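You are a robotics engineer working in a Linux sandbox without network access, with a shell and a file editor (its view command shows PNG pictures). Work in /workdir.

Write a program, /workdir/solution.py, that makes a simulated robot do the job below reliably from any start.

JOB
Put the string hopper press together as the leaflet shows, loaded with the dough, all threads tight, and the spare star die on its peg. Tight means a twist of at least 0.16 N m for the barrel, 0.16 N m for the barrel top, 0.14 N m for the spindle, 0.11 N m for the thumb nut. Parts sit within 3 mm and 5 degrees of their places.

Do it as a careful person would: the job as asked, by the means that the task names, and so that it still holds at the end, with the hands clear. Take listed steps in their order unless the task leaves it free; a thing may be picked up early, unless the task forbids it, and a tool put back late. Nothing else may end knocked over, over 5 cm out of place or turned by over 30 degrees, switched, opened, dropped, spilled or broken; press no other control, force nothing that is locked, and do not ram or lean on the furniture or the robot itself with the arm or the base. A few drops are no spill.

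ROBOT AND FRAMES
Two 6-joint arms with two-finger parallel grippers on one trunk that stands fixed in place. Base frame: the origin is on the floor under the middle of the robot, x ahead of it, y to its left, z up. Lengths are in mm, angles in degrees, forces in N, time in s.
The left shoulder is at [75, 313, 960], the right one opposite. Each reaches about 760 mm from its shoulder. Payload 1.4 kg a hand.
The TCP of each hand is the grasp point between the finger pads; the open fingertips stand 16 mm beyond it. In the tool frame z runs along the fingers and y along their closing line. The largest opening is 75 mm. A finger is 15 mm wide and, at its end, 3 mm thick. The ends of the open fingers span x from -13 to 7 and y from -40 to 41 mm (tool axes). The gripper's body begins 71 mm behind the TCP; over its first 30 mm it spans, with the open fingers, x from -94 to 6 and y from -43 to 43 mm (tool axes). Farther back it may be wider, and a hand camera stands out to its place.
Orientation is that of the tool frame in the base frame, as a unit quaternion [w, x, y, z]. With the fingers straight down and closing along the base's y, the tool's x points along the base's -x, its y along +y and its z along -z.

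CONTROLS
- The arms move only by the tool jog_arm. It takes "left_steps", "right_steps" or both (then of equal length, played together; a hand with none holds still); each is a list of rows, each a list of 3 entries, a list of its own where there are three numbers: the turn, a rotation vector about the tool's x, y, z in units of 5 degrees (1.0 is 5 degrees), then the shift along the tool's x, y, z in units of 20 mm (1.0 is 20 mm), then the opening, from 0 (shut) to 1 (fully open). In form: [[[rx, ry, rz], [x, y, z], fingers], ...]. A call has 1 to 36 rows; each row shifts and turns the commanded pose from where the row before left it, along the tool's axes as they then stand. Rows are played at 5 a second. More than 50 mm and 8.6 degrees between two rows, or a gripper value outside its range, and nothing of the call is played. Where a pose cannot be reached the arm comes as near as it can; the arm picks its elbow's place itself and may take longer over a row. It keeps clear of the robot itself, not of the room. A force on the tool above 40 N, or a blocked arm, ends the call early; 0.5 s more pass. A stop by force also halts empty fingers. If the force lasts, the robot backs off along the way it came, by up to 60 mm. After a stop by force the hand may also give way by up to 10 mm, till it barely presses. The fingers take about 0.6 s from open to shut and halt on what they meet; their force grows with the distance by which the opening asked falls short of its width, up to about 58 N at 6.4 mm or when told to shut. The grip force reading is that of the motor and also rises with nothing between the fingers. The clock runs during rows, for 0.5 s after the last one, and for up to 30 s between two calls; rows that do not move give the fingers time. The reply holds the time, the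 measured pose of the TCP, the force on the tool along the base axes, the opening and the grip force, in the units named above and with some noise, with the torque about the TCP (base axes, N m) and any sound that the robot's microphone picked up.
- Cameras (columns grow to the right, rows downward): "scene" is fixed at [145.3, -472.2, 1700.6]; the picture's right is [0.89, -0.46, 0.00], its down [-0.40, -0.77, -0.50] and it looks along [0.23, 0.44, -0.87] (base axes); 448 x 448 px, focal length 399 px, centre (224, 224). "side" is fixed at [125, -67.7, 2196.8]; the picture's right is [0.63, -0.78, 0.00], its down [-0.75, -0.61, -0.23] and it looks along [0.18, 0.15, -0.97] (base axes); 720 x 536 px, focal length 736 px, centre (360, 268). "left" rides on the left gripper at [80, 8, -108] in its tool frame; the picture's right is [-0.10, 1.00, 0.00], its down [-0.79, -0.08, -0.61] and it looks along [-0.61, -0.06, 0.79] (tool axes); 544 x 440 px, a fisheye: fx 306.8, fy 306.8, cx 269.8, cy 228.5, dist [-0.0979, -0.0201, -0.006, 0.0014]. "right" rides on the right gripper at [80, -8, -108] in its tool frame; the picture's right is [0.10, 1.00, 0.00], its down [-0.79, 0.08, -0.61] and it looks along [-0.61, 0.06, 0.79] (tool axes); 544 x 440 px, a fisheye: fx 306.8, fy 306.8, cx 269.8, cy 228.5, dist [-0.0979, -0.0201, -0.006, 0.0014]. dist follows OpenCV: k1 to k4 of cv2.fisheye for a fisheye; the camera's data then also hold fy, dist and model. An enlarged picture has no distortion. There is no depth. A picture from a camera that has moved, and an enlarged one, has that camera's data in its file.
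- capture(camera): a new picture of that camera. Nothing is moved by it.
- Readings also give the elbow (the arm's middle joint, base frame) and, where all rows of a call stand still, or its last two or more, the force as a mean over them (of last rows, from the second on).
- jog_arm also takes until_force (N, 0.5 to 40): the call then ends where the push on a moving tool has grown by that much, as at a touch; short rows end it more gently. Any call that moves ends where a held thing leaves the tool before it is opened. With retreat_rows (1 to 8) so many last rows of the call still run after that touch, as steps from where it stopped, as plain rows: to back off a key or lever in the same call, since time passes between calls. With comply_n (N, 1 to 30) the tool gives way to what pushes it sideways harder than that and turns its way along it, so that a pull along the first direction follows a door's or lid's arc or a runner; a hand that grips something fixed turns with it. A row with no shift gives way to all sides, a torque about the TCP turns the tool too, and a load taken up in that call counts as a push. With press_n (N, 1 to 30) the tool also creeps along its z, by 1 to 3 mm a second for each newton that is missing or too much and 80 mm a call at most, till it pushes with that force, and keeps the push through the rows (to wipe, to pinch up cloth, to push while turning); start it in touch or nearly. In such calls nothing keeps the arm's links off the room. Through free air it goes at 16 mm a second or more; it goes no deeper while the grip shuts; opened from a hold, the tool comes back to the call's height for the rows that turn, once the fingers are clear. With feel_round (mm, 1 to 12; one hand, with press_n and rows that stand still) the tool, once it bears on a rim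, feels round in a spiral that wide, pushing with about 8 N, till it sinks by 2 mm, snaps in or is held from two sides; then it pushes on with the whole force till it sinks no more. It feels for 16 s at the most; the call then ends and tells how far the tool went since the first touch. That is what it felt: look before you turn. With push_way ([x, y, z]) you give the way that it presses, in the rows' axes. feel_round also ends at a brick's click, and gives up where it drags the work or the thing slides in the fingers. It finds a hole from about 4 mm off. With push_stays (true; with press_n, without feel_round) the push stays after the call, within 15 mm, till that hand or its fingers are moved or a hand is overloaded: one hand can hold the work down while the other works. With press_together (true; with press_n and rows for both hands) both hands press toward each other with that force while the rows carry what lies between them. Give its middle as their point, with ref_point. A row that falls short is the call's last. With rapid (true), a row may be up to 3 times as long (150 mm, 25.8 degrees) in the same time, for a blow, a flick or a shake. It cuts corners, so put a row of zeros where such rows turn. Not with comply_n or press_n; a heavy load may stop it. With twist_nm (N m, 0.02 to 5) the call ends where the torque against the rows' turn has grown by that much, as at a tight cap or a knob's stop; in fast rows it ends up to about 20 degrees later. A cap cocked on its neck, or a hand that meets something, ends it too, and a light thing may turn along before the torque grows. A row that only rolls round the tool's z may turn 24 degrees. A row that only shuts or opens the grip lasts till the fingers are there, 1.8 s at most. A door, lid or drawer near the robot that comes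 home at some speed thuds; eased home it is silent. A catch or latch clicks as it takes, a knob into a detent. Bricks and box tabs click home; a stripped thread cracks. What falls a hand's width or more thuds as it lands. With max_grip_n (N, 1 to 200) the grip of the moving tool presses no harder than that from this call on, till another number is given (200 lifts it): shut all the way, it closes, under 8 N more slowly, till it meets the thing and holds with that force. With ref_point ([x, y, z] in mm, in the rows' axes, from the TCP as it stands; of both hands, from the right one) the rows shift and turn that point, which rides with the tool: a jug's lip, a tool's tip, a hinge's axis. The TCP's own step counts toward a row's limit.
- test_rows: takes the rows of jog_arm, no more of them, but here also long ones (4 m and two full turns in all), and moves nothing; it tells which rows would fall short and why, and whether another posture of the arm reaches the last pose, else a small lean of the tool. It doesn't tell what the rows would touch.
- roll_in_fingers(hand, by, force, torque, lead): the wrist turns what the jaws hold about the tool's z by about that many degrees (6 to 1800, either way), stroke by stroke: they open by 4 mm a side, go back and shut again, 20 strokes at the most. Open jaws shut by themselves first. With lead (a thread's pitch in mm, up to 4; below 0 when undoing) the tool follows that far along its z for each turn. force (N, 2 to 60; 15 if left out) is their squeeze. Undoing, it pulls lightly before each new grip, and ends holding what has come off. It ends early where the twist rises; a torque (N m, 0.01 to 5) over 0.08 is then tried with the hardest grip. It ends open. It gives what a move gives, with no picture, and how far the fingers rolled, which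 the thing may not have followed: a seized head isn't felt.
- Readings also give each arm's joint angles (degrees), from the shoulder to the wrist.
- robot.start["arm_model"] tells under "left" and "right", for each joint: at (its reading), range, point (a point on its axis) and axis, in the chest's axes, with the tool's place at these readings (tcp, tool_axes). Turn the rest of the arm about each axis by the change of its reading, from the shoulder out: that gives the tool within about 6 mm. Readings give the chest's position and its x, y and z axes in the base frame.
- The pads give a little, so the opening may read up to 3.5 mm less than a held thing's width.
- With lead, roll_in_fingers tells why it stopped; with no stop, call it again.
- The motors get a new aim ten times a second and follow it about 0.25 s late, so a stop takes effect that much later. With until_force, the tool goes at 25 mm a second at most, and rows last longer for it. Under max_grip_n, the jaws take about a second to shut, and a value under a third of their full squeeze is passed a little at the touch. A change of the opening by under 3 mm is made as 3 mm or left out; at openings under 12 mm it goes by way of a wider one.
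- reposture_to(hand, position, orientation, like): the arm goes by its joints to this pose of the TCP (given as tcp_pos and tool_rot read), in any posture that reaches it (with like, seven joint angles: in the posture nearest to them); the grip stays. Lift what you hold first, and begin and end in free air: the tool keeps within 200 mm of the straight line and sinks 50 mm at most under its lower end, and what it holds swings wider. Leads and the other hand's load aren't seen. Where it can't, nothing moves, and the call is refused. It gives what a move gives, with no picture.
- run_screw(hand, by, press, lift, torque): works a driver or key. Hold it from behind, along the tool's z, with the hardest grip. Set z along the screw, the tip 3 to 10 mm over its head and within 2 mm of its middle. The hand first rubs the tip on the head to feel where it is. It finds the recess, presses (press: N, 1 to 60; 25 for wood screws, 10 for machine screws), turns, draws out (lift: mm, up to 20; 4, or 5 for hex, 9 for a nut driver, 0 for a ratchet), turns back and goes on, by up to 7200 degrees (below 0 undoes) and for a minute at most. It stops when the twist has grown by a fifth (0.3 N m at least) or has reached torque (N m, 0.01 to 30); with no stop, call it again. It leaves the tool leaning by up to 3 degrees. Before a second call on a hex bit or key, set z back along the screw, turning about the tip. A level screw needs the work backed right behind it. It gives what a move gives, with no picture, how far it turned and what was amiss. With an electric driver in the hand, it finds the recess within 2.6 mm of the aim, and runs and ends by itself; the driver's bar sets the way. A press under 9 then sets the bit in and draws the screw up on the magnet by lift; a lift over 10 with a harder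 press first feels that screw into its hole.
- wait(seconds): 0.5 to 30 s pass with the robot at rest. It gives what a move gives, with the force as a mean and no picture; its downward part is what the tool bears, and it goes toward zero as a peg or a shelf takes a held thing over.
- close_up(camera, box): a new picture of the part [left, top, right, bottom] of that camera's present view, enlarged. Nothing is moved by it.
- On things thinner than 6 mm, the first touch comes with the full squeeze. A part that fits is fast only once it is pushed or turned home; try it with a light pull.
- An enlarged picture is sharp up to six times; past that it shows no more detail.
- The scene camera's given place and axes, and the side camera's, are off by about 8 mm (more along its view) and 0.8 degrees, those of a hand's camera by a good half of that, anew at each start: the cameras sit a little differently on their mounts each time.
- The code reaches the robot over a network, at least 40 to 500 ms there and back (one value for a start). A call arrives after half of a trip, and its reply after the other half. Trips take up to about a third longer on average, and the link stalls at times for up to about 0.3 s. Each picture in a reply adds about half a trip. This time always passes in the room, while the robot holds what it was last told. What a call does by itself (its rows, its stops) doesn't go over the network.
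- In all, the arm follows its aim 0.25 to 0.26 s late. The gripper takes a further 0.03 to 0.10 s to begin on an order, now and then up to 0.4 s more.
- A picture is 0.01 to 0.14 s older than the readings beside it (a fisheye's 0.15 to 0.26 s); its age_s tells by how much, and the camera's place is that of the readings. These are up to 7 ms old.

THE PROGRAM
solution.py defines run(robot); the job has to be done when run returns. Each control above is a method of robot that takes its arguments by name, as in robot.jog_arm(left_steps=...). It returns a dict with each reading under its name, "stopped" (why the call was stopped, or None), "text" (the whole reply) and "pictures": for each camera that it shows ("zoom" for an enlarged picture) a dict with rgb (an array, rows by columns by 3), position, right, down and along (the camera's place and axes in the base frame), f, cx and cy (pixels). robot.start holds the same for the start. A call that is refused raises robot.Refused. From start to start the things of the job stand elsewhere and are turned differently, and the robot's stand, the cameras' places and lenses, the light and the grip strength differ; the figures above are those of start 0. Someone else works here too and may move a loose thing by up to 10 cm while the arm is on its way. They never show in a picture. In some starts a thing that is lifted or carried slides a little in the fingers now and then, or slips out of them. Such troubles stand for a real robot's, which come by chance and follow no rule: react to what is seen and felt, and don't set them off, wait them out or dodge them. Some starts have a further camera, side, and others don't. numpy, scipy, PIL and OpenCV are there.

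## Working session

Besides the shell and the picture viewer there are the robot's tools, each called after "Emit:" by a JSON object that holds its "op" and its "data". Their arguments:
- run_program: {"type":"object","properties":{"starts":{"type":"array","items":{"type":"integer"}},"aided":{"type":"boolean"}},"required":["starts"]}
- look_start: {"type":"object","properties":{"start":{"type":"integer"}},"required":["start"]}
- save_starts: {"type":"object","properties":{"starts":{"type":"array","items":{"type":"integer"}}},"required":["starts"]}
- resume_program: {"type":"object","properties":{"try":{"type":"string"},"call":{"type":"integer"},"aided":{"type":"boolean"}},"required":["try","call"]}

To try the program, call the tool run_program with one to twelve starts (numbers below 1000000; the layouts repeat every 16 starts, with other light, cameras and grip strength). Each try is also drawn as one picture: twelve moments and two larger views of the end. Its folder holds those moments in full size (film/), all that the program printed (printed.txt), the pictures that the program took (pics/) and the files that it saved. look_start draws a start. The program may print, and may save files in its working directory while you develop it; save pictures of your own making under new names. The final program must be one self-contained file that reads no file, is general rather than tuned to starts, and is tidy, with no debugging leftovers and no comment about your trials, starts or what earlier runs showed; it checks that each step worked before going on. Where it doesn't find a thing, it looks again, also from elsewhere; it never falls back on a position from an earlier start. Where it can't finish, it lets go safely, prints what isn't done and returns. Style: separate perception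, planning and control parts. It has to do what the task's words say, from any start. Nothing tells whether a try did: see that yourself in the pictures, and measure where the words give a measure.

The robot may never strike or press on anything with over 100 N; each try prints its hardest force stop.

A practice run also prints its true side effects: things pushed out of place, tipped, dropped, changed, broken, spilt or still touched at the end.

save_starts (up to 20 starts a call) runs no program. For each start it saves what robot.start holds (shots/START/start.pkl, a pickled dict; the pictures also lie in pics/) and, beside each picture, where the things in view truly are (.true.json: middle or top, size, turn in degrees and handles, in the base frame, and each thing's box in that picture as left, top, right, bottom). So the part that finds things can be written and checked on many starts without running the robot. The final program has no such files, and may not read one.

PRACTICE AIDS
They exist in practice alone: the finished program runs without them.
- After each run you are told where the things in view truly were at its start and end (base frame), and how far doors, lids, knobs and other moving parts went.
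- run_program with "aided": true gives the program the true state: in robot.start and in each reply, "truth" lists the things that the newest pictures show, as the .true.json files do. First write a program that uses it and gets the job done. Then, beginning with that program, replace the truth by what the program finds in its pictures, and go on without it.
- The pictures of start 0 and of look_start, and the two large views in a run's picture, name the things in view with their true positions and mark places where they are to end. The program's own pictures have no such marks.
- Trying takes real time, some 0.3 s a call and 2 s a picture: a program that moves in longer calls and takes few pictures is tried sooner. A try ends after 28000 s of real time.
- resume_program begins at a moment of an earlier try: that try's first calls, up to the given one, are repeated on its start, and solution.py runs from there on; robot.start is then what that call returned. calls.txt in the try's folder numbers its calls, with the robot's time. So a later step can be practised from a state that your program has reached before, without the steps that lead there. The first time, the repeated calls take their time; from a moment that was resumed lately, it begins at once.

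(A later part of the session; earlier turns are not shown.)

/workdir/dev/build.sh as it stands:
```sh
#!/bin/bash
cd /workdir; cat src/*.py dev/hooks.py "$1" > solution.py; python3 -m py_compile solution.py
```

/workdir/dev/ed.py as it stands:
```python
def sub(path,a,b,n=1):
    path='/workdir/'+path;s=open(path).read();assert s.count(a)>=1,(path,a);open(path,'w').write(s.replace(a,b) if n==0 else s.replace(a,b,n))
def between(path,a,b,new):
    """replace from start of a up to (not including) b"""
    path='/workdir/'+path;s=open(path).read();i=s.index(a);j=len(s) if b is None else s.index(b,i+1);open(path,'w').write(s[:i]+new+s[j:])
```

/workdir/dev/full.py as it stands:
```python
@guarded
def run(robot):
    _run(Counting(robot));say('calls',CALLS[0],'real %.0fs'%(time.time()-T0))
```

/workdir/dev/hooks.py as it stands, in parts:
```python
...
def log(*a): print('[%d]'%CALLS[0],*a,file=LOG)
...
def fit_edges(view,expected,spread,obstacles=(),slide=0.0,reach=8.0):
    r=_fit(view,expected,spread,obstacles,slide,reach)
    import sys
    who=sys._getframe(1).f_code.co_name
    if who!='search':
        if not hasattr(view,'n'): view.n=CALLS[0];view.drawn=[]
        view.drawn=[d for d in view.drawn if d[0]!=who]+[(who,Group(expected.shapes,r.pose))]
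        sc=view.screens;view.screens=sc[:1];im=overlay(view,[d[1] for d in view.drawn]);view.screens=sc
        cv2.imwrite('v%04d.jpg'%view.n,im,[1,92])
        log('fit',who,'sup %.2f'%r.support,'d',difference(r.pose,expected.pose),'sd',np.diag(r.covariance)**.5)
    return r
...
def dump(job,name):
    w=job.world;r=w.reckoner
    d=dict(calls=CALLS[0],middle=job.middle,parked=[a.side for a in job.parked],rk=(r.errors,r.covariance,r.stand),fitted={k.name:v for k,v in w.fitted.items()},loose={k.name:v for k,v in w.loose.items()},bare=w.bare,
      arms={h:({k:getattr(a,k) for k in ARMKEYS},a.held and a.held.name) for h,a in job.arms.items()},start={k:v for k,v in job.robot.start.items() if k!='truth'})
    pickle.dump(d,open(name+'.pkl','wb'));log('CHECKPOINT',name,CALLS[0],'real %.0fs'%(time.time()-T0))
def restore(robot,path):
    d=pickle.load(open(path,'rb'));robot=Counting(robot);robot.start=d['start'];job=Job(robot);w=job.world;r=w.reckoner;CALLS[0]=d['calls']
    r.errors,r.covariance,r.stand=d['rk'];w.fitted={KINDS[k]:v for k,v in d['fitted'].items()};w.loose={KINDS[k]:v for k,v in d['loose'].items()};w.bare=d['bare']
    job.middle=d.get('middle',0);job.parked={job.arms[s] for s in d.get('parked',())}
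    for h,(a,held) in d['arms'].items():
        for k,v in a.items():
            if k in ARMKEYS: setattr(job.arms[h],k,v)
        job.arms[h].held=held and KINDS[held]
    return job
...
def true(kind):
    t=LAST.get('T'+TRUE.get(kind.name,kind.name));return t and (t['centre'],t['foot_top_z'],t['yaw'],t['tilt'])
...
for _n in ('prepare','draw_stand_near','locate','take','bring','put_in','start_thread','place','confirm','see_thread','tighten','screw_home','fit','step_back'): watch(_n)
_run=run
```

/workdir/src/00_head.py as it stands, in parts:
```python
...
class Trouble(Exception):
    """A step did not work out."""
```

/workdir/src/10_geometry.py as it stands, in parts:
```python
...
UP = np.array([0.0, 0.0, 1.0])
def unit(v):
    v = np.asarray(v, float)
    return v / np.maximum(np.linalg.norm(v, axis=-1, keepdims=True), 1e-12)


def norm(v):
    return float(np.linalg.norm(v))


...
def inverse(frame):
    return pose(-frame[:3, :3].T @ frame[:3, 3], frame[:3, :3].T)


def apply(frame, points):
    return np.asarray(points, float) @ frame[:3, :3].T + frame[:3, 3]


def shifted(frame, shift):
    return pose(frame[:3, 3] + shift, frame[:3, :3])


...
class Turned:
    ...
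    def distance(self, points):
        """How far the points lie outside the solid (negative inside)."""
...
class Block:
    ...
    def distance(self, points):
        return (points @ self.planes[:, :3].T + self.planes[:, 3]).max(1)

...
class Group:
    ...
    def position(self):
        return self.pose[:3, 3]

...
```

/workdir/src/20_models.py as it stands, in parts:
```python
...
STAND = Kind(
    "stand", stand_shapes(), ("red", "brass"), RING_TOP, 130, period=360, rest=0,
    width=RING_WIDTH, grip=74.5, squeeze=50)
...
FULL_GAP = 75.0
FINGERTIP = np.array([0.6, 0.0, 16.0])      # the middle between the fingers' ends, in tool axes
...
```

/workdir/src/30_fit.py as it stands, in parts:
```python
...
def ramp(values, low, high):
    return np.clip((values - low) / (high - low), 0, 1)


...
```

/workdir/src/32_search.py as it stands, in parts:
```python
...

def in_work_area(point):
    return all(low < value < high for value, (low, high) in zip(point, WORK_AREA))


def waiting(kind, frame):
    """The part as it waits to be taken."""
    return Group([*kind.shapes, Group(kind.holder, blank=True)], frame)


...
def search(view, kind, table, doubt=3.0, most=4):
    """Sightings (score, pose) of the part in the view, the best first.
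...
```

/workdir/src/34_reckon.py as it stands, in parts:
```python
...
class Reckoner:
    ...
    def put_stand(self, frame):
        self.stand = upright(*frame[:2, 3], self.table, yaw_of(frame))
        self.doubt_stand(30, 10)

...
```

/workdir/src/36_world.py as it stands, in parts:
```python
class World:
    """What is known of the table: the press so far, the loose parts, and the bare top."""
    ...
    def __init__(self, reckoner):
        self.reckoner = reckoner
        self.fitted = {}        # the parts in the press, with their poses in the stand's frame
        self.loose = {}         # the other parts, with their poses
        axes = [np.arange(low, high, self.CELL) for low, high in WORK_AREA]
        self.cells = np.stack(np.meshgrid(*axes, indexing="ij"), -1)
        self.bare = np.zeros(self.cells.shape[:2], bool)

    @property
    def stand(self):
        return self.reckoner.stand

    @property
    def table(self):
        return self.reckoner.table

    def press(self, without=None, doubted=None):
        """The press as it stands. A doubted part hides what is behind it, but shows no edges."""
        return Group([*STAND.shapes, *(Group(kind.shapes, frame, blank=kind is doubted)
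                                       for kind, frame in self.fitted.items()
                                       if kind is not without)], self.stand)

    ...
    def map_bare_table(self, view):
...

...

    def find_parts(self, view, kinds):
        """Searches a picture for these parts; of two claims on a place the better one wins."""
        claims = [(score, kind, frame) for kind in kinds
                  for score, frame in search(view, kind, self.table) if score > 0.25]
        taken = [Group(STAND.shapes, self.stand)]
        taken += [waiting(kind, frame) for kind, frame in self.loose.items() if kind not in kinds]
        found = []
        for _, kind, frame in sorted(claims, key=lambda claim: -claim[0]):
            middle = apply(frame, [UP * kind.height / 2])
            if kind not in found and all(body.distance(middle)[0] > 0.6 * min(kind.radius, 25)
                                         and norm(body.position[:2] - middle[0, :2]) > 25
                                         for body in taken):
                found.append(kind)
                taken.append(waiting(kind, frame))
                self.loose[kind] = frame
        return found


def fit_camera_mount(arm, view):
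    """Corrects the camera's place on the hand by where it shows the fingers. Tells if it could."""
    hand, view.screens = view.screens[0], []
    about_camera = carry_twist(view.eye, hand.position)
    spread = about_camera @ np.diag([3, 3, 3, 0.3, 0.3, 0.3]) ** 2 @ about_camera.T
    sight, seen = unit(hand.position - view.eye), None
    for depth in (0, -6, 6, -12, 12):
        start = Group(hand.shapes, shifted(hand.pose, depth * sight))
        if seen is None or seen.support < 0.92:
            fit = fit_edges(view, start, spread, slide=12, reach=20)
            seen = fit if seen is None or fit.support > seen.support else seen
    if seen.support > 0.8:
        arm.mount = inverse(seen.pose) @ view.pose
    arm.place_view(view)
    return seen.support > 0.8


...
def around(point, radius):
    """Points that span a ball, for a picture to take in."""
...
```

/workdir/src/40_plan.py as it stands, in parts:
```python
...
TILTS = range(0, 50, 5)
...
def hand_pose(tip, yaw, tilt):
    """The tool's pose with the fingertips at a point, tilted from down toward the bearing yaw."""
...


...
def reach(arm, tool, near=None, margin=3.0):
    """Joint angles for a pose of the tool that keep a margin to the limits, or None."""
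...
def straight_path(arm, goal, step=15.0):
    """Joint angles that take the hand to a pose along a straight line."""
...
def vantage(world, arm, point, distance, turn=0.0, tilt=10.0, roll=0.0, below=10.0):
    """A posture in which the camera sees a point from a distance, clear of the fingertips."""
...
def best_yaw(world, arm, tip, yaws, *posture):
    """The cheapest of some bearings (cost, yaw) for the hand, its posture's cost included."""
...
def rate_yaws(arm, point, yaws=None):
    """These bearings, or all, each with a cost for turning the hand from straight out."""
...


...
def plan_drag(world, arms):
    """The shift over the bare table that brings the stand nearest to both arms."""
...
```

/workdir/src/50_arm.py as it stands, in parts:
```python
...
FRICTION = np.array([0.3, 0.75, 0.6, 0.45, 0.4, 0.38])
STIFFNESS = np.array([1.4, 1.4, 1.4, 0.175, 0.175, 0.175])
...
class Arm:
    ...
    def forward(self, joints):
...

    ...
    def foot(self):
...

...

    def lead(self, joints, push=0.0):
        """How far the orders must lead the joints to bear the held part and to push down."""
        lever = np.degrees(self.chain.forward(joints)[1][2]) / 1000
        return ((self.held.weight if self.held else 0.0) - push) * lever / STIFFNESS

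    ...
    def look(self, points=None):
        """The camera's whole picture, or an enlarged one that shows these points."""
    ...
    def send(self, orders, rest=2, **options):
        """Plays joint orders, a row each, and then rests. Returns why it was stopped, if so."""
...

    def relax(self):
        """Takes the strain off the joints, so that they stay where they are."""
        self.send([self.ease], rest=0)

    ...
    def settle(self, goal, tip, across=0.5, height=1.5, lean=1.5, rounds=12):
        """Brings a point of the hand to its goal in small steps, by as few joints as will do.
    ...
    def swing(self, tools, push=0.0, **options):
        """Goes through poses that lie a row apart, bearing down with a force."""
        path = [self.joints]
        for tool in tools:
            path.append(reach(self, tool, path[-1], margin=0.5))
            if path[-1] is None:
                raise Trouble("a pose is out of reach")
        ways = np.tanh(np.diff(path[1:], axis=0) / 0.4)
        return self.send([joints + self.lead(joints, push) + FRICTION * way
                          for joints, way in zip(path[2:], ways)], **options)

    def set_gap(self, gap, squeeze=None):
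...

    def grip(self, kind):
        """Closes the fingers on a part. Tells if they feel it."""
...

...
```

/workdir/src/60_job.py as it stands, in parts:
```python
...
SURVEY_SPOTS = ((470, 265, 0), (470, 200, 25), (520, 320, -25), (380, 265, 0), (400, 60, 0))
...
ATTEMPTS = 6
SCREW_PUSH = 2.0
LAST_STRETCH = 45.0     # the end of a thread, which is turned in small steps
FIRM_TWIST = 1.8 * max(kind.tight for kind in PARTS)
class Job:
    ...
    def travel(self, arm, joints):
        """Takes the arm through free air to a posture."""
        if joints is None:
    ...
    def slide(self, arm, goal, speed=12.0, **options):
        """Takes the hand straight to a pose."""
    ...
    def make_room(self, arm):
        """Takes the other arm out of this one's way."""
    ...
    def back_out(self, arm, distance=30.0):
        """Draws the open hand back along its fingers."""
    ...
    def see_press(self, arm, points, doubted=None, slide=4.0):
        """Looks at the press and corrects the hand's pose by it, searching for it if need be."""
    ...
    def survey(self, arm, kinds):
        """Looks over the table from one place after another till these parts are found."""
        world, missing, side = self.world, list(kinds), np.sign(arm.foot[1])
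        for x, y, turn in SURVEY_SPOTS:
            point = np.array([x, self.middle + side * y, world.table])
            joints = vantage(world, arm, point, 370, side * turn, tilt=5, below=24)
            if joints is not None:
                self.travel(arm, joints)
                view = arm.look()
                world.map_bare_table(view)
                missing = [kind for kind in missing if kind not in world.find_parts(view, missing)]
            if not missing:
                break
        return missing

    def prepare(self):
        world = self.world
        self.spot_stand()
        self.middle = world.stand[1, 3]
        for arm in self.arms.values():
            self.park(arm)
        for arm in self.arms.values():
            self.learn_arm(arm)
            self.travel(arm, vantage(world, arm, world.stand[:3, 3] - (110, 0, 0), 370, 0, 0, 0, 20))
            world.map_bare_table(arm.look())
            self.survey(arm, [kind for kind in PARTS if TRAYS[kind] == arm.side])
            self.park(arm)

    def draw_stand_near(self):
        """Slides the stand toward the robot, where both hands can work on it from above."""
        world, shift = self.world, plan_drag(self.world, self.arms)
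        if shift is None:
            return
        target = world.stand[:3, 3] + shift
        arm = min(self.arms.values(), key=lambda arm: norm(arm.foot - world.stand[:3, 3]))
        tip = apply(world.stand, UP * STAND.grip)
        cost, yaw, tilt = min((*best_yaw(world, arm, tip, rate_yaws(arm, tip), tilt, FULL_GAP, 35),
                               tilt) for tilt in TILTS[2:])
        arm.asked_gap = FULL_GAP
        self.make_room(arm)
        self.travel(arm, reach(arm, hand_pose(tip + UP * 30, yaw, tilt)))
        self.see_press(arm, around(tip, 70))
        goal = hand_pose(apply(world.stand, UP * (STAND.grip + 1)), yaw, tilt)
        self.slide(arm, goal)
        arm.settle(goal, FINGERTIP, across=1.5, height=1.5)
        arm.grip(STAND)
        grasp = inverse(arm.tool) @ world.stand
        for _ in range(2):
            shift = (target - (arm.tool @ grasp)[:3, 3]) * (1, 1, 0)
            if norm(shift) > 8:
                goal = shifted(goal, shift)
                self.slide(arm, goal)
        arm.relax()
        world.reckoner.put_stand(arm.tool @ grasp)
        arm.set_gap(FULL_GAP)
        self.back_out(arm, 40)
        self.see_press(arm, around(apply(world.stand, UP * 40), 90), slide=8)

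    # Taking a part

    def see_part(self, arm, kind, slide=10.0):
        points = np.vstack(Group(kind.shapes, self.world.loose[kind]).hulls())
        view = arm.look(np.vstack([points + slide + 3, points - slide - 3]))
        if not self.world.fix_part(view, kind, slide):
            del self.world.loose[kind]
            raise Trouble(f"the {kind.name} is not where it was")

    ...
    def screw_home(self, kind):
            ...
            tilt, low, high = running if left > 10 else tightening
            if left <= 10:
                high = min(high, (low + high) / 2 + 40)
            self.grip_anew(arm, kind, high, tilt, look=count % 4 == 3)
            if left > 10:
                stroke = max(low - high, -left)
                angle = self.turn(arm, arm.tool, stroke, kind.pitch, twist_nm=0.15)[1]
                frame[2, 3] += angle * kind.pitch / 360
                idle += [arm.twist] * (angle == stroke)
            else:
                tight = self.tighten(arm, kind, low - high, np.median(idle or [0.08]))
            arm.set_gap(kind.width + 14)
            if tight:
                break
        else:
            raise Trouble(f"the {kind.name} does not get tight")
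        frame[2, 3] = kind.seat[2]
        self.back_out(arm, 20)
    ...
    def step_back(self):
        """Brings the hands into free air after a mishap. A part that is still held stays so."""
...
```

```bash
cd /workdir/dev; python3 - <<'E'
from ed import *
between('src/36_world.py','    def find_parts','def fit_camera_mount','''    def find_parts(self, view):
        """Searches a picture for all loose parts; of two claims on a place the surer one wins."""
        claims = [(min(self.trust[kind], SURE + 0.05), kind, frame)
                  for kind, frame in self.loose.items()]
        for kind in (kind for kind in PARTS if kind not in self.fitted):
            for score, frame in search(view, kind, self.table):
                score *= 1 - 0.6 * ramp(norm(frame[:3, 3] - view.eye), 430, 750)
                score *= 0.6 ** sum(other is kind and norm(place - frame[:3, 3]) < 25
                                    for other, place in self.refuted)
                claims += [(score, kind, frame)] * int(score > 0.22)
        self.loose, taken = {}, [self.press()]
        for score, kind, frame in sorted(claims, key=lambda claim: -claim[0]):
            middle = apply(frame, [UP * kind.height / 2])
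            if kind not in self.loose and all(
                    body.distance(middle)[0] > 0.6 * min(kind.radius, 25)
                    and norm(body.position[:2] - middle[0, :2]) > 25 for body in taken):
                self.loose[kind], self.trust[kind] = frame, score
                taken.append(waiting(kind, frame))

    def knows(self, kind):
        return kind in self.loose and self.trust[kind] > SURE

    def refute(self, kind):
        """A part is not where it was thought to be."""
        self.refuted.append((kind, self.loose.pop(kind)[:3, 3]))


''')
sub('src/36_world.py',"        self.loose = {}         # the other parts, with their poses\n","""        self.loose = {}         # the other parts, with their poses,
        self.trust = {}         # how sure these are,
        self.refuted = []       # and where they turned out not to be
""")
sub('src/32_search.py',"\n\n\ndef in_work_area","\nSURE = 0.5      # the score over which a sighting needs no other to bear it out\n\n\ndef in_work_area")
sub('src/60_job.py','            del self.world.loose[kind]\n','            self.world.refute(kind)\n')
between('src/60_job.py','        world, missing, side = self.world, list(kinds)','    def prepare','''        world, side = self.world, np.sign(arm.foot[1])
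        for x, y, turn in SURVEY_SPOTS:
            point = np.array([x, self.middle + side * y, world.table])
            joints = vantage(world, arm, point, 370, side * turn, tilt=5, below=24)
            if joints is not None:
                self.travel(arm, joints)
                view = arm.look()
                world.map_bare_table(view)
                world.find_parts(view)
                if all(map(world.knows, kinds)):
                    return

''')
sub('src/60_job.py','''            self.make_room(arm)
            if not self.survey(arm, [kind]):
                return
        raise Trouble(f"the {kind.name} is not to be seen")
''','''            if not self.world.knows(kind):
                self.make_room(arm)
                self.survey(arm, [kind])
        if kind not in self.world.loose:
            raise Trouble(f"the {kind.name} is not to be seen")
''')
# lead by a force
between('src/50_arm.py','    def lead(','    @property\n    def ease','''    def lead(self, joints, force=(0, 0, 0)):
        """How far the orders must lead the joints to bear the held part and to exert a force."""
        levers = np.degrees(self.chain.forward(joints)[1][:3]) / 1000
        return (force + UP * (self.held.weight if self.held else 0.0)) @ levers / STIFFNESS

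''')
sub('src/50_arm.py','self.lead(joints, push) +','self.lead(joints, -UP * push) +')
sub('src/50_arm.py','    def relax(self)','''    def pull(self, path, force):
        """Goes through these joint angles against a steady drag, of which force is a first guess."""
        strain = self.lead(self.joints, force) + FRICTION * np.tanh((path[0] - self.joints) / 0.4)
        for joints in path:
            stopped = self.send(np.linspace(self.order, joints + strain, 3)[1:], rest=1)
            if stopped:
                return stopped
            strain = strain + 0.6 * (joints - self.joints)
        return None

    def relax(self)''')
between('src/60_job.py','    def draw_stand_near','    # Taking a part','''    def drag_stand(self, shift):
        """Takes the stand by its ring and slides it over the table."""
        world = self.world
        target = world.stand[:3, 3] + shift
        arm = min(self.arms.values(), key=lambda arm: norm(arm.foot - world.stand[:3, 3]))
        tip = apply(world.stand, UP * STAND.grip)
        cost, yaw, tilt = min((*best_yaw(world, arm, tip, rate_yaws(arm, tip), tilt, FULL_GAP, 35),
                               tilt) for tilt in TILTS[2:])
        if yaw is None:
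            raise Trouble("the stand cannot be reached")
        arm.asked_gap = FULL_GAP
        self.make_room(arm)
        self.travel(arm, reach(arm, hand_pose(tip + UP * 30, yaw, tilt)))
        self.see_press(arm, around(tip, 70))
        if norm(apply(world.stand, UP * STAND.grip) - tip) > 20:
            raise Trouble("the stand is not where it was")
        goal = hand_pose(apply(world.stand, UP * STAND.grip), yaw, tilt)
        self.slide(arm, shifted(goal, UP * 3))
        arm.settle(goal, FINGERTIP, across=1.5, height=1.5)
        if arm.grip(STAND):
            grasp = inverse(arm.tool) @ world.stand
            shift = (target - world.stand[:3, 3]) * (1, 1, 0)
            arm.pull(straight_path(arm, shifted(arm.tool, shift), 18), DRAG * unit(shift))
            arm.relax()
            world.reckoner.put_stand(arm.tool @ grasp)
        arm.set_gap(FULL_GAP)
        self.back_out(arm, 40)
        self.see_press(arm, around(apply(world.stand, UP * 40), 90), slide=8)

    def draw_stand_near(self):
        """Slides the stand toward the robot, where both hands can work on it from above."""
        for _ in range(3):
            shift = plan_drag(self.world, self.arms)
            if shift is None:
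                return
            try:
                self.drag_stand(shift)
            except Trouble as trouble:
                print(f"Taking the stand again: {trouble}.")
                self.step_back()

''')
sub('src/60_job.py','SCREW_PUSH = 2.0\n','DRAG = 6.0              # about what it takes to slide the stand\nSCREW_PUSH = 2.0\n')
sub('dev/hooks.py',"d=dict(calls=CALLS[0],","d=dict(calls=CALLS[0],trust={k.name:v for k,v in w.trust.items()},")
sub('dev/hooks.py',"    job.middle=d.get(","    w.trust={k:d.get('trust',{}).get(k.name,.6) for k in PARTS}\n    job.middle=d.get(")
sub('dev/hooks.py',"_run=run\n","""_fp=World.find_parts
def fp(s,v):
    _fp(s,v);log('CLAIMS',*['%s %.2f(%d)'%(k.name,s.trust[k],norm(f[:2,3]-true(k)[0][:2]) if true(k) else -1) for k,f in s.loose.items()])
World.find_parts=fp
_run=run
""")
sub('dev/hooks.py',"    if who!='search':","    if who=='fit': who='fix_hand'\n    if who!='search':")
E
cd ..; dev/build.sh dev/full.py
```

```text
(no output)
```

Emit:
{"op": "run_program", "data": {"starts": [11,10], "aided": true}}

```text
start 11: the program ran to its end; ended at 225 s after 141 calls; force stops 0; side effects: press barrel is still touched; picture: runs/038_start11/film.png
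truly, at the start (base frame, mm): press stand middle [514.0, 171.0, 761.0], turned 19.0 degrees; brass die middle [415.0, 355.0, 735.0], turned -90.0 degrees; star die middle [415.0, 460.0, 735.0], turned -90.0 degrees; dough roll middle [536.0, 488.0, 751.0], turned 91.0 degrees; piston middle [410.0, -51.0, 736.0], turned -89.0 degrees; cross handle middle [487.0, -99.0, 731.0], turned -89.0 degrees; barrel middle [565.0, -47.0, 765.0], turned -89.0 degrees; barrel top middle [530.0, 384.0, 742.0], turned -80.0 degrees; spindle middle [568.0, -152.0, 769.0], turned -89.0 degrees; thumb nut middle [413.0, -156.0, 736.0], turned -89.0 degrees; parts tray middle [480.0, 415.0, 727.0], turned -90.0 degrees; parts tray middle [487.0, -109.0, 733.0], turned -89.0 degrees
truly, at the end (base frame, mm): press stand middle [408.0, 123.0, 761.0], turned 15.0 degrees; brass die middle [432.0, 130.0, 800.0], turned -123.0 degrees; star die middle [345.0, 106.0, 741.0], turned -105.0 degrees; dough roll middle [536.0, 488.0, 751.0], turned 91.0 degrees; piston middle [410.0, -51.0, 736.0], turned -89.0 degrees; cross handle middle [487.0, -99.0, 731.0], turned -89.0 degrees; barrel middle [432.0, 130.0, 836.0], turned 110.0 degrees; barrel top middle [530.0, 384.0, 742.0], turned -80.0 degrees; spindle middle [568.0, -152.0, 769.0], turned -89.0 degrees; thumb nut middle [413.0, -156.0, 736.0], turned -89.0 degrees; parts tray middle [487.0, -109.0, 733.0], turned -89.0 degrees; parts tray middle [480.0, 415.0, 727.0], turned -90.0 degrees; leaflet middle [809.0, 153.0, 853.0], turned -90.0 degrees
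run:2203 run:2244 run:2128 g:2229 fit:2107 g:2229 screw_home:2050 TypeError: can't multiply sequence by non-int of type 'numpy.bool'

start 10: the program ran to its end; ended at 276 s after 171 calls; force stops 0; side effects: press barrel is still touched; picture: runs/038_start10/film.png
truly, at the start (base frame, mm): press stand middle [582.0, -41.0, 761.0], turned -111.0 degrees; brass die middle [415.0, 155.0, 735.0], turned -90.0 degrees; star die middle [415.0, 260.0, 735.0], turned -90.0 degrees; dough roll middle [555.0, 287.0, 751.0], turned -38.0 degrees; piston middle [400.0, -246.0, 736.0], turned -88.0 degrees; cross handle middle [477.0, -293.0, 731.0], turned -88.0 degrees; barrel middle [555.0, -240.0, 765.0], turned -88.0 degrees; barrel top middle [590.0, 141.0, 742.0], turned 56.0 degrees; spindle middle [559.0, -345.0, 769.0], turned -88.0 degrees; thumb nut middle [404.0, -351.0, 736.0], turned -88.0 degrees; parts tray middle [477.0, -303.0, 733.0], turned -88.0 degrees; yellow t-shirt middle [532.0, 550.0, 742.0], its own corners (two of the hem, then the upper outer ends) [[481.0, 526.0, 723.0], [536.0, 556.0, 722.0], [565.0, 488.0, 721.0], [488.0, 665.0, 721.0]], the middle of its top edge [577.0, 585.0, 722.0], 22% lying open; parts tray middle [480.0, 215.0, 727.0], turned -90.0 degrees
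truly, at the end (base frame, mm): press stand middle [415.0, -35.0, 761.0], turned -127.0 degrees; brass die middle [400.0, -55.0, 800.0], turned -115.0 degrees; star die middle [453.0, 16.0, 741.0], turned -74.0 degrees; dough roll middle [555.0, 287.0, 751.0], turned -38.0 degrees; piston middle [400.0, -246.0, 736.0], turned -88.0 degrees; cross handle middle [477.0, -293.0, 731.0], turned -88.0 degrees; barrel middle [400.0, -55.0, 835.0], turned -4.0 degrees; barrel top middle [590.0, 141.0, 742.0], turned 56.0 degrees; spindle middle [559.0, -345.0, 769.0], turned -88.0 degrees; thumb nut middle [404.0, -351.0, 736.0], turned -88.0 degrees; parts tray middle [477.0, -303.0, 733.0], turned -88.0 degrees; parts tray middle [480.0, 215.0, 727.0], turned -90.0 degrees; yellow t-shirt middle [532.0, 550.0, 742.0], its own corners (two of the hem, then the upper outer ends) [[481.0, 526.0, 723.0], [536.0, 556.0, 722.0], [565.0, 488.0, 721.0], [488.0, 665.0, 721.0]], the middle of its top edge [577.0, 585.0, 722.0], 22% lying open; leaflet middle [831.0, 71.0, 853.0], turned -92.0 degrees
run:2203 run:2244 run:2128 g:2229 fit:2107 g:2229 screw_home:2050 TypeError: can't multiply sequence by non-int of type 'numpy.bool'
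```

```bash
cd /workdir/dev; python3 - <<'E'
from ed import *
sub('src/60_job.py',"                idle += [arm.twist] * (angle == stroke)\n","                if angle == stroke:\n                    idle.append(arm.twist)\n")
E
cd ..; grep -hE "CLAIMS" runs/038_start1*/dev.log | cut -c1-250;  grep -E "pull<" runs/038_start10/dev.log | cut -c1-240; grep -E "pull<" runs/038_start11/dev.log | cut -c1-240 | head -4; grep -hE "WATCH|TROUB" runs/038_start1*/dev.log | grep -vE "WATCH (fit|take|confirm)" | cut -c1-130
cat > dev/t6.py <<'E'
import re,sys,glob,numpy as np
np.set_printoptions(precision=2,suppress=True,linewidth=170)
for run in sys.argv[1:]:
    D={}
    for l in open(glob.glob('/workdir/runs/%s*'%run)[0]+'/dev.log'):
        m=re.match(r'\[\d+\] (\w) settle<(take|line_up).*lag \[(.*?)\] mv \[(.*?)\]',l)
        if m:
            lag,mv=(np.array(x.split(),float) for x in m.groups()[2:])
            for j in range(6): D.setdefault((m[1],j),[]).append((lag[j]+mv[j],mv[j]))
    for j in (1,2,3,4):
        a=np.array(D[('l',j)]+D.get(('r',j),[]));a=a*np.sign(a[:,:1]);row=[]
        for lo in np.arange(.2,1.6,.2):
            b=a[(a[:,0]>=lo)&(a[:,0]<lo+.2),1];row.append('%.1f:%.2f±%.2f(%d)'%(lo+.1,b.mean(),b.std(),len(b)) if len(b) else '')
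        print(run,'j%d'%(j+1),*row)
E
python3 dev/t6.py 038_start10 038_start11
```

```text
[18] CLAIMS star die 0.94(1) brass die 0.81(1) dough 0.78(0) barrel top 0.76(1) piston 0.48(2) barrel 0.46(4) cross handle 0.40(3) thumb nut 0.29(3) spindle 0.25(310)
[35] CLAIMS piston 0.91(15) barrel 0.81(16) thumb nut 0.78(13) cross handle 0.69(14) star die 0.55(1) brass die 0.55(1) dough 0.55(0) barrel top 0.55(1) spindle 0.47(15)
[37] CLAIMS dough 0.80(556) barrel 0.80(17) cross handle 0.77(14) thumb nut 0.69(13) star die 0.55(1) brass die 0.55(1) barrel top 0.55(1) spindle 0.47(15)
[39] CLAIMS cross handle 0.78(13) barrel 0.74(14) star die 0.72(501) spindle 0.60(13) thumb nut 0.55(13) brass die 0.55(1) barrel top 0.55(1) dough 0.32(577)
[41] CLAIMS piston 0.88(20) thumb nut 0.77(18) cross handle 0.73(19) barrel 0.55(14) spindle 0.55(13) brass die 0.55(1) barrel top 0.55(1) dough 0.32(577)
[95] CLAIMS star die 0.94(5) barrel top 0.80(9) dough 0.80(6) brass die 0.79(6) piston 0.55(20) thumb nut 0.55(18) cross handle 0.55(19) barrel 0.55(14) spindle 0.55(13)
[21] CLAIMS star die 0.92(4) brass die 0.81(4) barrel top 0.80(4) dough 0.75(3) barrel 0.53(3) spindle 0.41(840) thumb nut 0.28(375)
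[40] CLAIMS piston 0.86(14) barrel 0.81(16) cross handle 0.76(14) thumb nut 0.71(12) star die 0.55(4) brass die 0.55(4) barrel top 0.55(4) dough 0.55(3) spindle 0.51(14)
[78] r pull<drag_stand t115 tip [554.  -51.8 791.1] lag [ 1.9  -0.66  1.98  9.02 -1.96  1.31] mv [ 0.47 -5.1  10.32 -7.48 -0.15  0.75] gap 54.0 47.1 f [14.4  2.9  0. ] m [0.22, 0.02, 0.12]
[79] r pull<drag_stand t116 tip [535.5 -55.6 790.4] lag [ 2.32 -0.84  2.05  9.77 -2.81 -0.3 ] mv [ 0.83 -4.53  8.65 -3.38  1.46  2.61] gap 53.8 45.7 f [13.8  0.9  0.1] m [0.52, -0.07, -0.14]
[80] r pull<drag_stand t118 tip [514.9 -57.5 790.9] lag [ 2.55 -1.05  2.45  9.39 -3.8  -0.8 ] mv [ 1.17 -3.86  6.92 -1.95  0.96  0.54] gap 52.8 52.6 f [13.3  0.1  0.6] m [0.49, -0.02, -0.3]
[81] r pull<drag_stand t119 tip [491.  -54.  790.9] lag [ 2.26 -0.81  2.03  9.16 -4.47 -1.5 ] mv [ 1.68 -3.9   7.07 -2.48  0.29  1.06] gap 52.8 52.9 f [13.   0.9 -0.4] m [0.41, -0.01, -0.39]
[82] r pull<drag_stand t120 tip [477.2 -53.  790.8] lag [ 2.55 -0.76  1.75  9.99 -4.68 -1.75] mv [ 0.83 -3.16  5.89 -3.44 -0.09  0.67] gap 53.0 52.9 f [12.6  0.9 -0.5] m [0.36, -0.05, -0.49]
[83] r pull<drag_stand t122 tip [454.6 -50.2 790.8] lag [ 2.2  -0.82  1.93  9.17 -4.82 -1.46] mv [ 1.75 -2.83  4.85 -0.98  0.16  0.46] gap 53.0 52.5 f [11.5  0.4  0.8] m [0.38, -0.14, -0.42]
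[84] r pull<drag_stand t123 tip [439.8 -49.4 790.7] lag [ 2.26 -1.    2.15  9.15 -4.95 -1.46] mv [ 1.11 -2.61  4.67 -2.32  0.33  1.26] gap 53.0 53.3 f [12.5  1.9  0.4] m [0.35, -0.01, -0.44]
[85] r pull<drag_stand t124 tip [421.1 -49.  790.7] lag [ 2.27 -0.84  1.83  9.19 -4.94 -1.46] mv [ 1.4  -2.91  5.01 -2.01  0.3   1.33] gap 53.0 53.0 f [12.5  1.8  0.1] m [0.2, 0.07, -0.46]
[86] r pull<drag_stand t125 tip [402.2 -47.9 790.8] lag [ 2.11 -0.68  1.56  9.01 -4.92 -1.39] mv [ 1.66 -2.62  4.37 -1.51  0.42  1.35] gap 53.0 53.1 f [10.8  1.4 -0.1] m [0.26, -0.09, -0.47]
[87] r pull<drag_stand t126 tip [389.1 -47.4 791.1] lag [ 2.32 -0.95  2.02  8.81 -5.19 -1.45] mv [ 1.31 -2.01  3.3  -1.39  0.79  1.63] gap 53.0 53.1 f [12.1  1.6 -0.3] m [0.4, -0.11, -0.46]
[88] r pull<drag_stand t127 tip [372.2 -47.1 791.3] lag [ 2.5  -0.89  1.92  8.92 -5.42 -1.68] mv [ 1.64 -2.48  4.02 -1.59  0.65  1.84] gap 53.0 53.1 f [13.2  1.3  0.4] m [0.49, -0.04, -0.43]
[51] l pull<drag_stand t87 tip [476.7 143.4 789.7] lag [ 2.22 -0.07  1.4   8.97 -2.83  1.54] mv [ 0.36 -3.    5.49 -4.85 -0.04  0.91] gap 53.3 49.3 f [13.4  1.8 -0.1] m [-0.31, 0.21, -0.09]
[52] l pull<drag_stand t88 tip [467.1 142.6 790.1] lag [ 2.99 -0.48  2.16 10.39 -4.06  0.06] mv [ 0.97 -2.17  3.74 -1.93  1.61  2.86] gap 53.3 49.1 f [13.8  5.8  0.9] m [-0.77, 0.08, 0.13]
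[53] l pull<drag_stand t89 tip [446.7 135.7 790.5] lag [ 2.87 -0.35  2.05 11.5  -5.28 -0.55] mv [ 2.1  -2.88  4.88 -1.51  0.77  1.08] gap 53.3 48.6 f [12.5  2.3 -1.7] m [-0.41, -0.07, 0.23]
[54] l pull<drag_stand t90 tip [420.8 129.1 791.1] lag [ 2.37 -0.06  1.86 11.1  -5.57 -0.31] mv [ 2.09 -2.7   4.39 -0.04 -0.47  0.45] gap 53.3 48.6 f [12.6  1.6 -4.2] m [-0.36, -0.2, 0.3]
[42] WATCH prepare None  None 
[92] WATCH draw_stand_near None  None 
[95] WATCH locate star die  off [-39. 244.] z 14 yaw 37 tilt 0 stand [400. -55.] -127 
[105] WATCH bring star die  off [-6. 16.] z 45 yaw 53 tilt 0 stand [400. -55.] -127 
[112] WATCH put_in star die  off [-1. -0.] z 20 yaw 53 tilt 0 stand [400. -55.] -127 
[114] WATCH place star die est z 19.8 off [-1. -0.] z 20 yaw 53 tilt 0 stand [400. -55.] -127 
[129] WATCH bring brass die  off [-2. -4.] z 102 yaw 12 tilt 0 stand [400. -55.] -127 
[139] WATCH put_in brass die  off [ 0. -1.] z 85 yaw 12 tilt 0 stand [400. -55.] -127 
[141] WATCH place brass die est z 79.0 off [ 0. -0.] z 79 yaw 12 tilt 0 stand [400. -55.] -127 
[151] WATCH bring barrel  off [  8. -17.] z 92 yaw 127 tilt 0 stand [400. -55.] -127 
[161] WATCH put_in barrel  off [ 1. -0.] z 78 yaw 128 tilt 1 stand [400. -55.] -127 
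[163] WATCH start_thread barrel  off [ 0. -0.] z 75 yaw -23 tilt 0 stand [400. -55.] -127 75.16666666666667
[165] WATCH place barrel est z 75.2 off [ 0. -0.] z 75 yaw -23 tilt 0 stand [400. -55.] -127 
[167] WATCH see_thread barrel est z 75.2 off [ 0. -0.] z 75 yaw -23 tilt 0 stand [400. -55.] -127 
[41] WATCH prepare None  None 
[58] WATCH draw_stand_near None  None 
[68] WATCH bring star die  off [ 2. -0.] z 44 yaw -119 tilt 0 stand [432. 129.] 15 
[86] WATCH put_in star die  off [-1. -0.] z 20 yaw -120 tilt 0 stand [432. 129.] 15 
[88] WATCH place star die est z 19.8 off [-1. -0.] z 20 yaw -120 tilt 0 stand [432. 129.] 15 
[106] WATCH bring brass die  off [-3.  3.] z 97 yaw -138 tilt 0 stand [432. 129.] 15 
[109] WATCH put_in brass die  off [-1.  1.] z 83 yaw -138 tilt 1 stand [432. 129.] 15 
[111] WATCH place brass die est z 79.0 off [-0.  1.] z 79 yaw -138 tilt 0 stand [432. 129.] 15 
[123] WATCH bring barrel  off [-18.   6.] z 101 yaw -50 tilt 0 stand [432. 129.] 15 
[129] WATCH put_in barrel  off [-0.  1.] z 76 yaw -50 tilt 0 stand [432. 129.] 15 
[131] WATCH start_thread barrel  off [-0.  1.] z 76 yaw -50 tilt 0 stand [432. 129.] 15 76.0
[133] WATCH place barrel est z 76.0 off [-0.  1.] z 76 yaw -50 tilt 0 stand [432. 129.] 15 
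[136] WATCH see_thread barrel est z 76.0 off [-0.  1.] z 76 yaw -50 tilt 0 stand [432. 129.] 15 
038_start10 j2   0.7:0.12±0.04(2) 0.9:0.34±0.00(1) 1.1:0.48±0.00(1)  
038_start10 j3 0.3:-0.42±0.48(5) 0.5:-0.15±0.00(1) 0.7:0.38±0.00(1)  1.1:0.65±0.00(1)  
038_start10 j4  0.5:0.18±0.37(13) 0.7:0.38±0.29(5) 0.9:0.38±0.00(1) 1.1:0.67±0.00(1) 1.3:0.69±0.00(1) 
038_start10 j5 0.3:0.10±0.10(2) 0.5:0.11±0.13(10) 0.7:0.15±0.12(6) 0.9:0.41±0.04(2)   
038_start11 j2   0.7:0.14±0.00(1) 0.9:-0.20±0.32(3) 1.1:0.00±0.00(1) 1.3:0.28±0.00(1) 
038_start11 j3 0.3:0.06±0.00(1)      
038_start11 j4  0.5:0.14±0.22(10) 0.7:0.27±0.20(7) 0.9:1.74±0.97(2)  1.3:0.92±0.00(1) 
038_start11 j5 0.3:0.24±0.11(2) 0.5:0.09±0.10(7) 0.7:0.36±0.23(6) 0.9:0.24±0.00(1)   1.5:1.11±0.00(1)
```

```bash
cd /workdir; grep -E '^\[(4[3-9]|5[0-9]|6[0-9]|7[0-7])\]' runs/038_start10/dev.log | cut -c1-215 | awk 'NR<=12 || NR%3==0'; cat runs/038_start10/printed.txt
```

```text
[43] r follow<travel t75 tip [557.5 -57.8 817.1] lag [ 0.08 -1.56  1.46 -1.18  0.06 -0.29] mv [ 51.23  64.18 -68.18  -5.66  -0.     0.79] gap 74.9 0.0 f [13.6  6.7  0.6] m [0.0, 0.12, -0.06]
[44] fit fix_hand sup 0.90 d [ 0.56 -0.46 -0.18 -0.12  0.12 -0.03] sd [0.09 0.07 0.09 0.04 0.04 0.06]
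[45] r follow<slide t77 tip [556.8 -55.4 789.1] lag [ 0.26 -0.04  0.46 -0.38  0.26 -0.59] mv [ 0.14  0.75  4.93 -5.72 -0.08  0.01] gap 74.9 0.0 f [8.3 4.2 1.4] m [-0.02, 0.12, -0.05]
[46] r settle<drag_stand t78 tip [558.8 -54.5 790.2] lag [ 0.15 -0.55 -0.17  0.02  0.02  0.06] mv [-0.15 -0.16  0.17 -0.57 -0.54 -0.06] gap 74.9 0.0 f [8.4 3.7 0.3] m [-0.06, 0.06, -0.03]
[47] r set_gap<grip t79 tip [558.3 -53.9 789.9] lag [ 0.1  -0.41 -0.51  0.25  0.04 -0.36] mv [ 0.04 -0.14  0.34 -0.23 -0.02  0.42] gap 69.4 52.7 f [-7.  -3.1 -0.2] m [0.08, -0.08, -0.06]
[48] r set_gap<drag_stand t80 tip [558.4 -53.5 790.1] lag [ 0.02 -0.58 -0.14  0.02 -0.08 -0.3 ] mv [ 0.08  0.16 -0.37  0.23  0.12 -0.06] gap 74.9 0.1 f [ 3.6  1.7 -0.8] m [0.0, -0.01, -0.03]
[49] r follow<slide t82 tip [543.4 -61.4 821. ] lag [ 0.02 -1.4   0.48  0.15  0.07 -0.04] mv [-0.1  -5.96  4.24  2.78 -0.1  -0.04] gap 74.9 0.1 f [ 9.3  4.1 -0.4] m [0.01, -0.07, -0.01]
[50] fit fix_hand sup 0.92 d [ 0.53 -0.47  1.45  0.02 -0.15 -0.1 ] sd [0.1  0.06 0.09 0.04 0.05 0.06]
[51] r follow<travel t85 tip [561.4 -53.7 829.4] lag [ 0.08 -0.96  2.89 -1.87  0.27 -0.26] mv [  0.18   4.81 -11.17   4.52   0.38  -0.48] gap 74.9 0.2 f [6.8 2.6 1.8] m [0.01, 0.08, -0.05]
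[52] fit fix_hand sup 0.92 d [ 0.93  2.08  0.08 -0.03 -0.04  0.15] sd [0.09 0.06 0.09 0.04 0.04 0.06]
[53] r follow<slide t87 tip [557.4 -54.7 789.8] lag [ 0.28  0.41 -0.04 -0.06  0.49  0.14] mv [ 0.08  1.2   6.79 -6.89  0.19  0.08] gap 74.9 0.2 f [3.9 1.5 1.1] m [0.0, 0.08, 0.03]
[54] r settle<drag_stand t88 tip [560.  -53.9 795.5] lag [ 0.13 -0.43  0.76 -0.88 -0.11  0.07] mv [-0.13 -0.25 -0.76  0.36 -0.4  -0.07] gap 74.9 0.2 f [-13.9  -7.1  -1.7] m [0.02, -0.08, -0.07]
[57] r settle<drag_stand t91 tip [555.2 -54.4 788.4] lag [ 0.12 -0.74  0.84 -0.8  -0.26  0.03] mv [ 0.04 -0.05  0.1   0.13 -0.27 -0.02] gap 74.9 0.1 f [-7.8 -3.9  0. ] m [-0.02, -0.07, -0.04]
[60] r settle<drag_stand t94 tip [556.3 -53.8 788.2] lag [ 0.23 -1.12  0.99 -0.96  0.43 -0.02] mv [ 0.2   0.14 -0.37 -0.43  0.99 -0.02] gap 74.9 0.1 f [14.1  7.5 -0.1] m [-0.04, 0.1, 0.01]
[63] r settle<drag_stand t97 tip [558.7 -53.5 790.5] lag [ 0.09 -1.07 -0.09 -0.04  0.05 -0.05] mv [ 0.01 -0.18 -0.01 -0.03  0.04 -0.  ] gap 74.9 0.1 f [12.1  5.9 -1.1] m [-0.04, 0.1, 0.02]
[66] r follow<slide t102 tip [548.  -59.4 827. ] lag [-0.03 -1.34  0.72  0.4  -0.16 -0.03] mv [-0.02 -6.04  4.09  2.46  0.14 -0.03] gap 74.9 0.0 f [12.3  5.9  0.2] m [0.03, -0.06, -0.01]
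[69] fit fix_hand sup 0.92 d [ 0.32  1.01 -0.01  0.02 -0.01  0.03] sd [0.09 0.06 0.09 0.04 0.04 0.06]
[72] r settle<drag_stand t108 tip [556.5 -55.2 786.7] lag [ 0.09 -1.05  0.1  -0.64  0.29 -0.06] mv [-0.   -0.02 -0.1  -0.16 -0.29  0.06] gap 74.9 0.0 f [ 7.6  4.  -1.7] m [-0.08, 0.09, 0.01]
[75] r settle<drag_stand t112 tip [557.  -55.1 790.2] lag [ 0.   -0.01  0.13  0.2   0.27 -0.06] mv [0.06 0.01 0.42 0.67 0.18 0.07] gap 74.9 0.0 f [3.  0.5 1.5] m [0.02, 0.07, 0.0]
run:2203 run:2244 run:2128 g:2229 fit:2107 g:2229 screw_home:2050 TypeError: can't multiply sequence by non-int of type 'numpy.bool'
```

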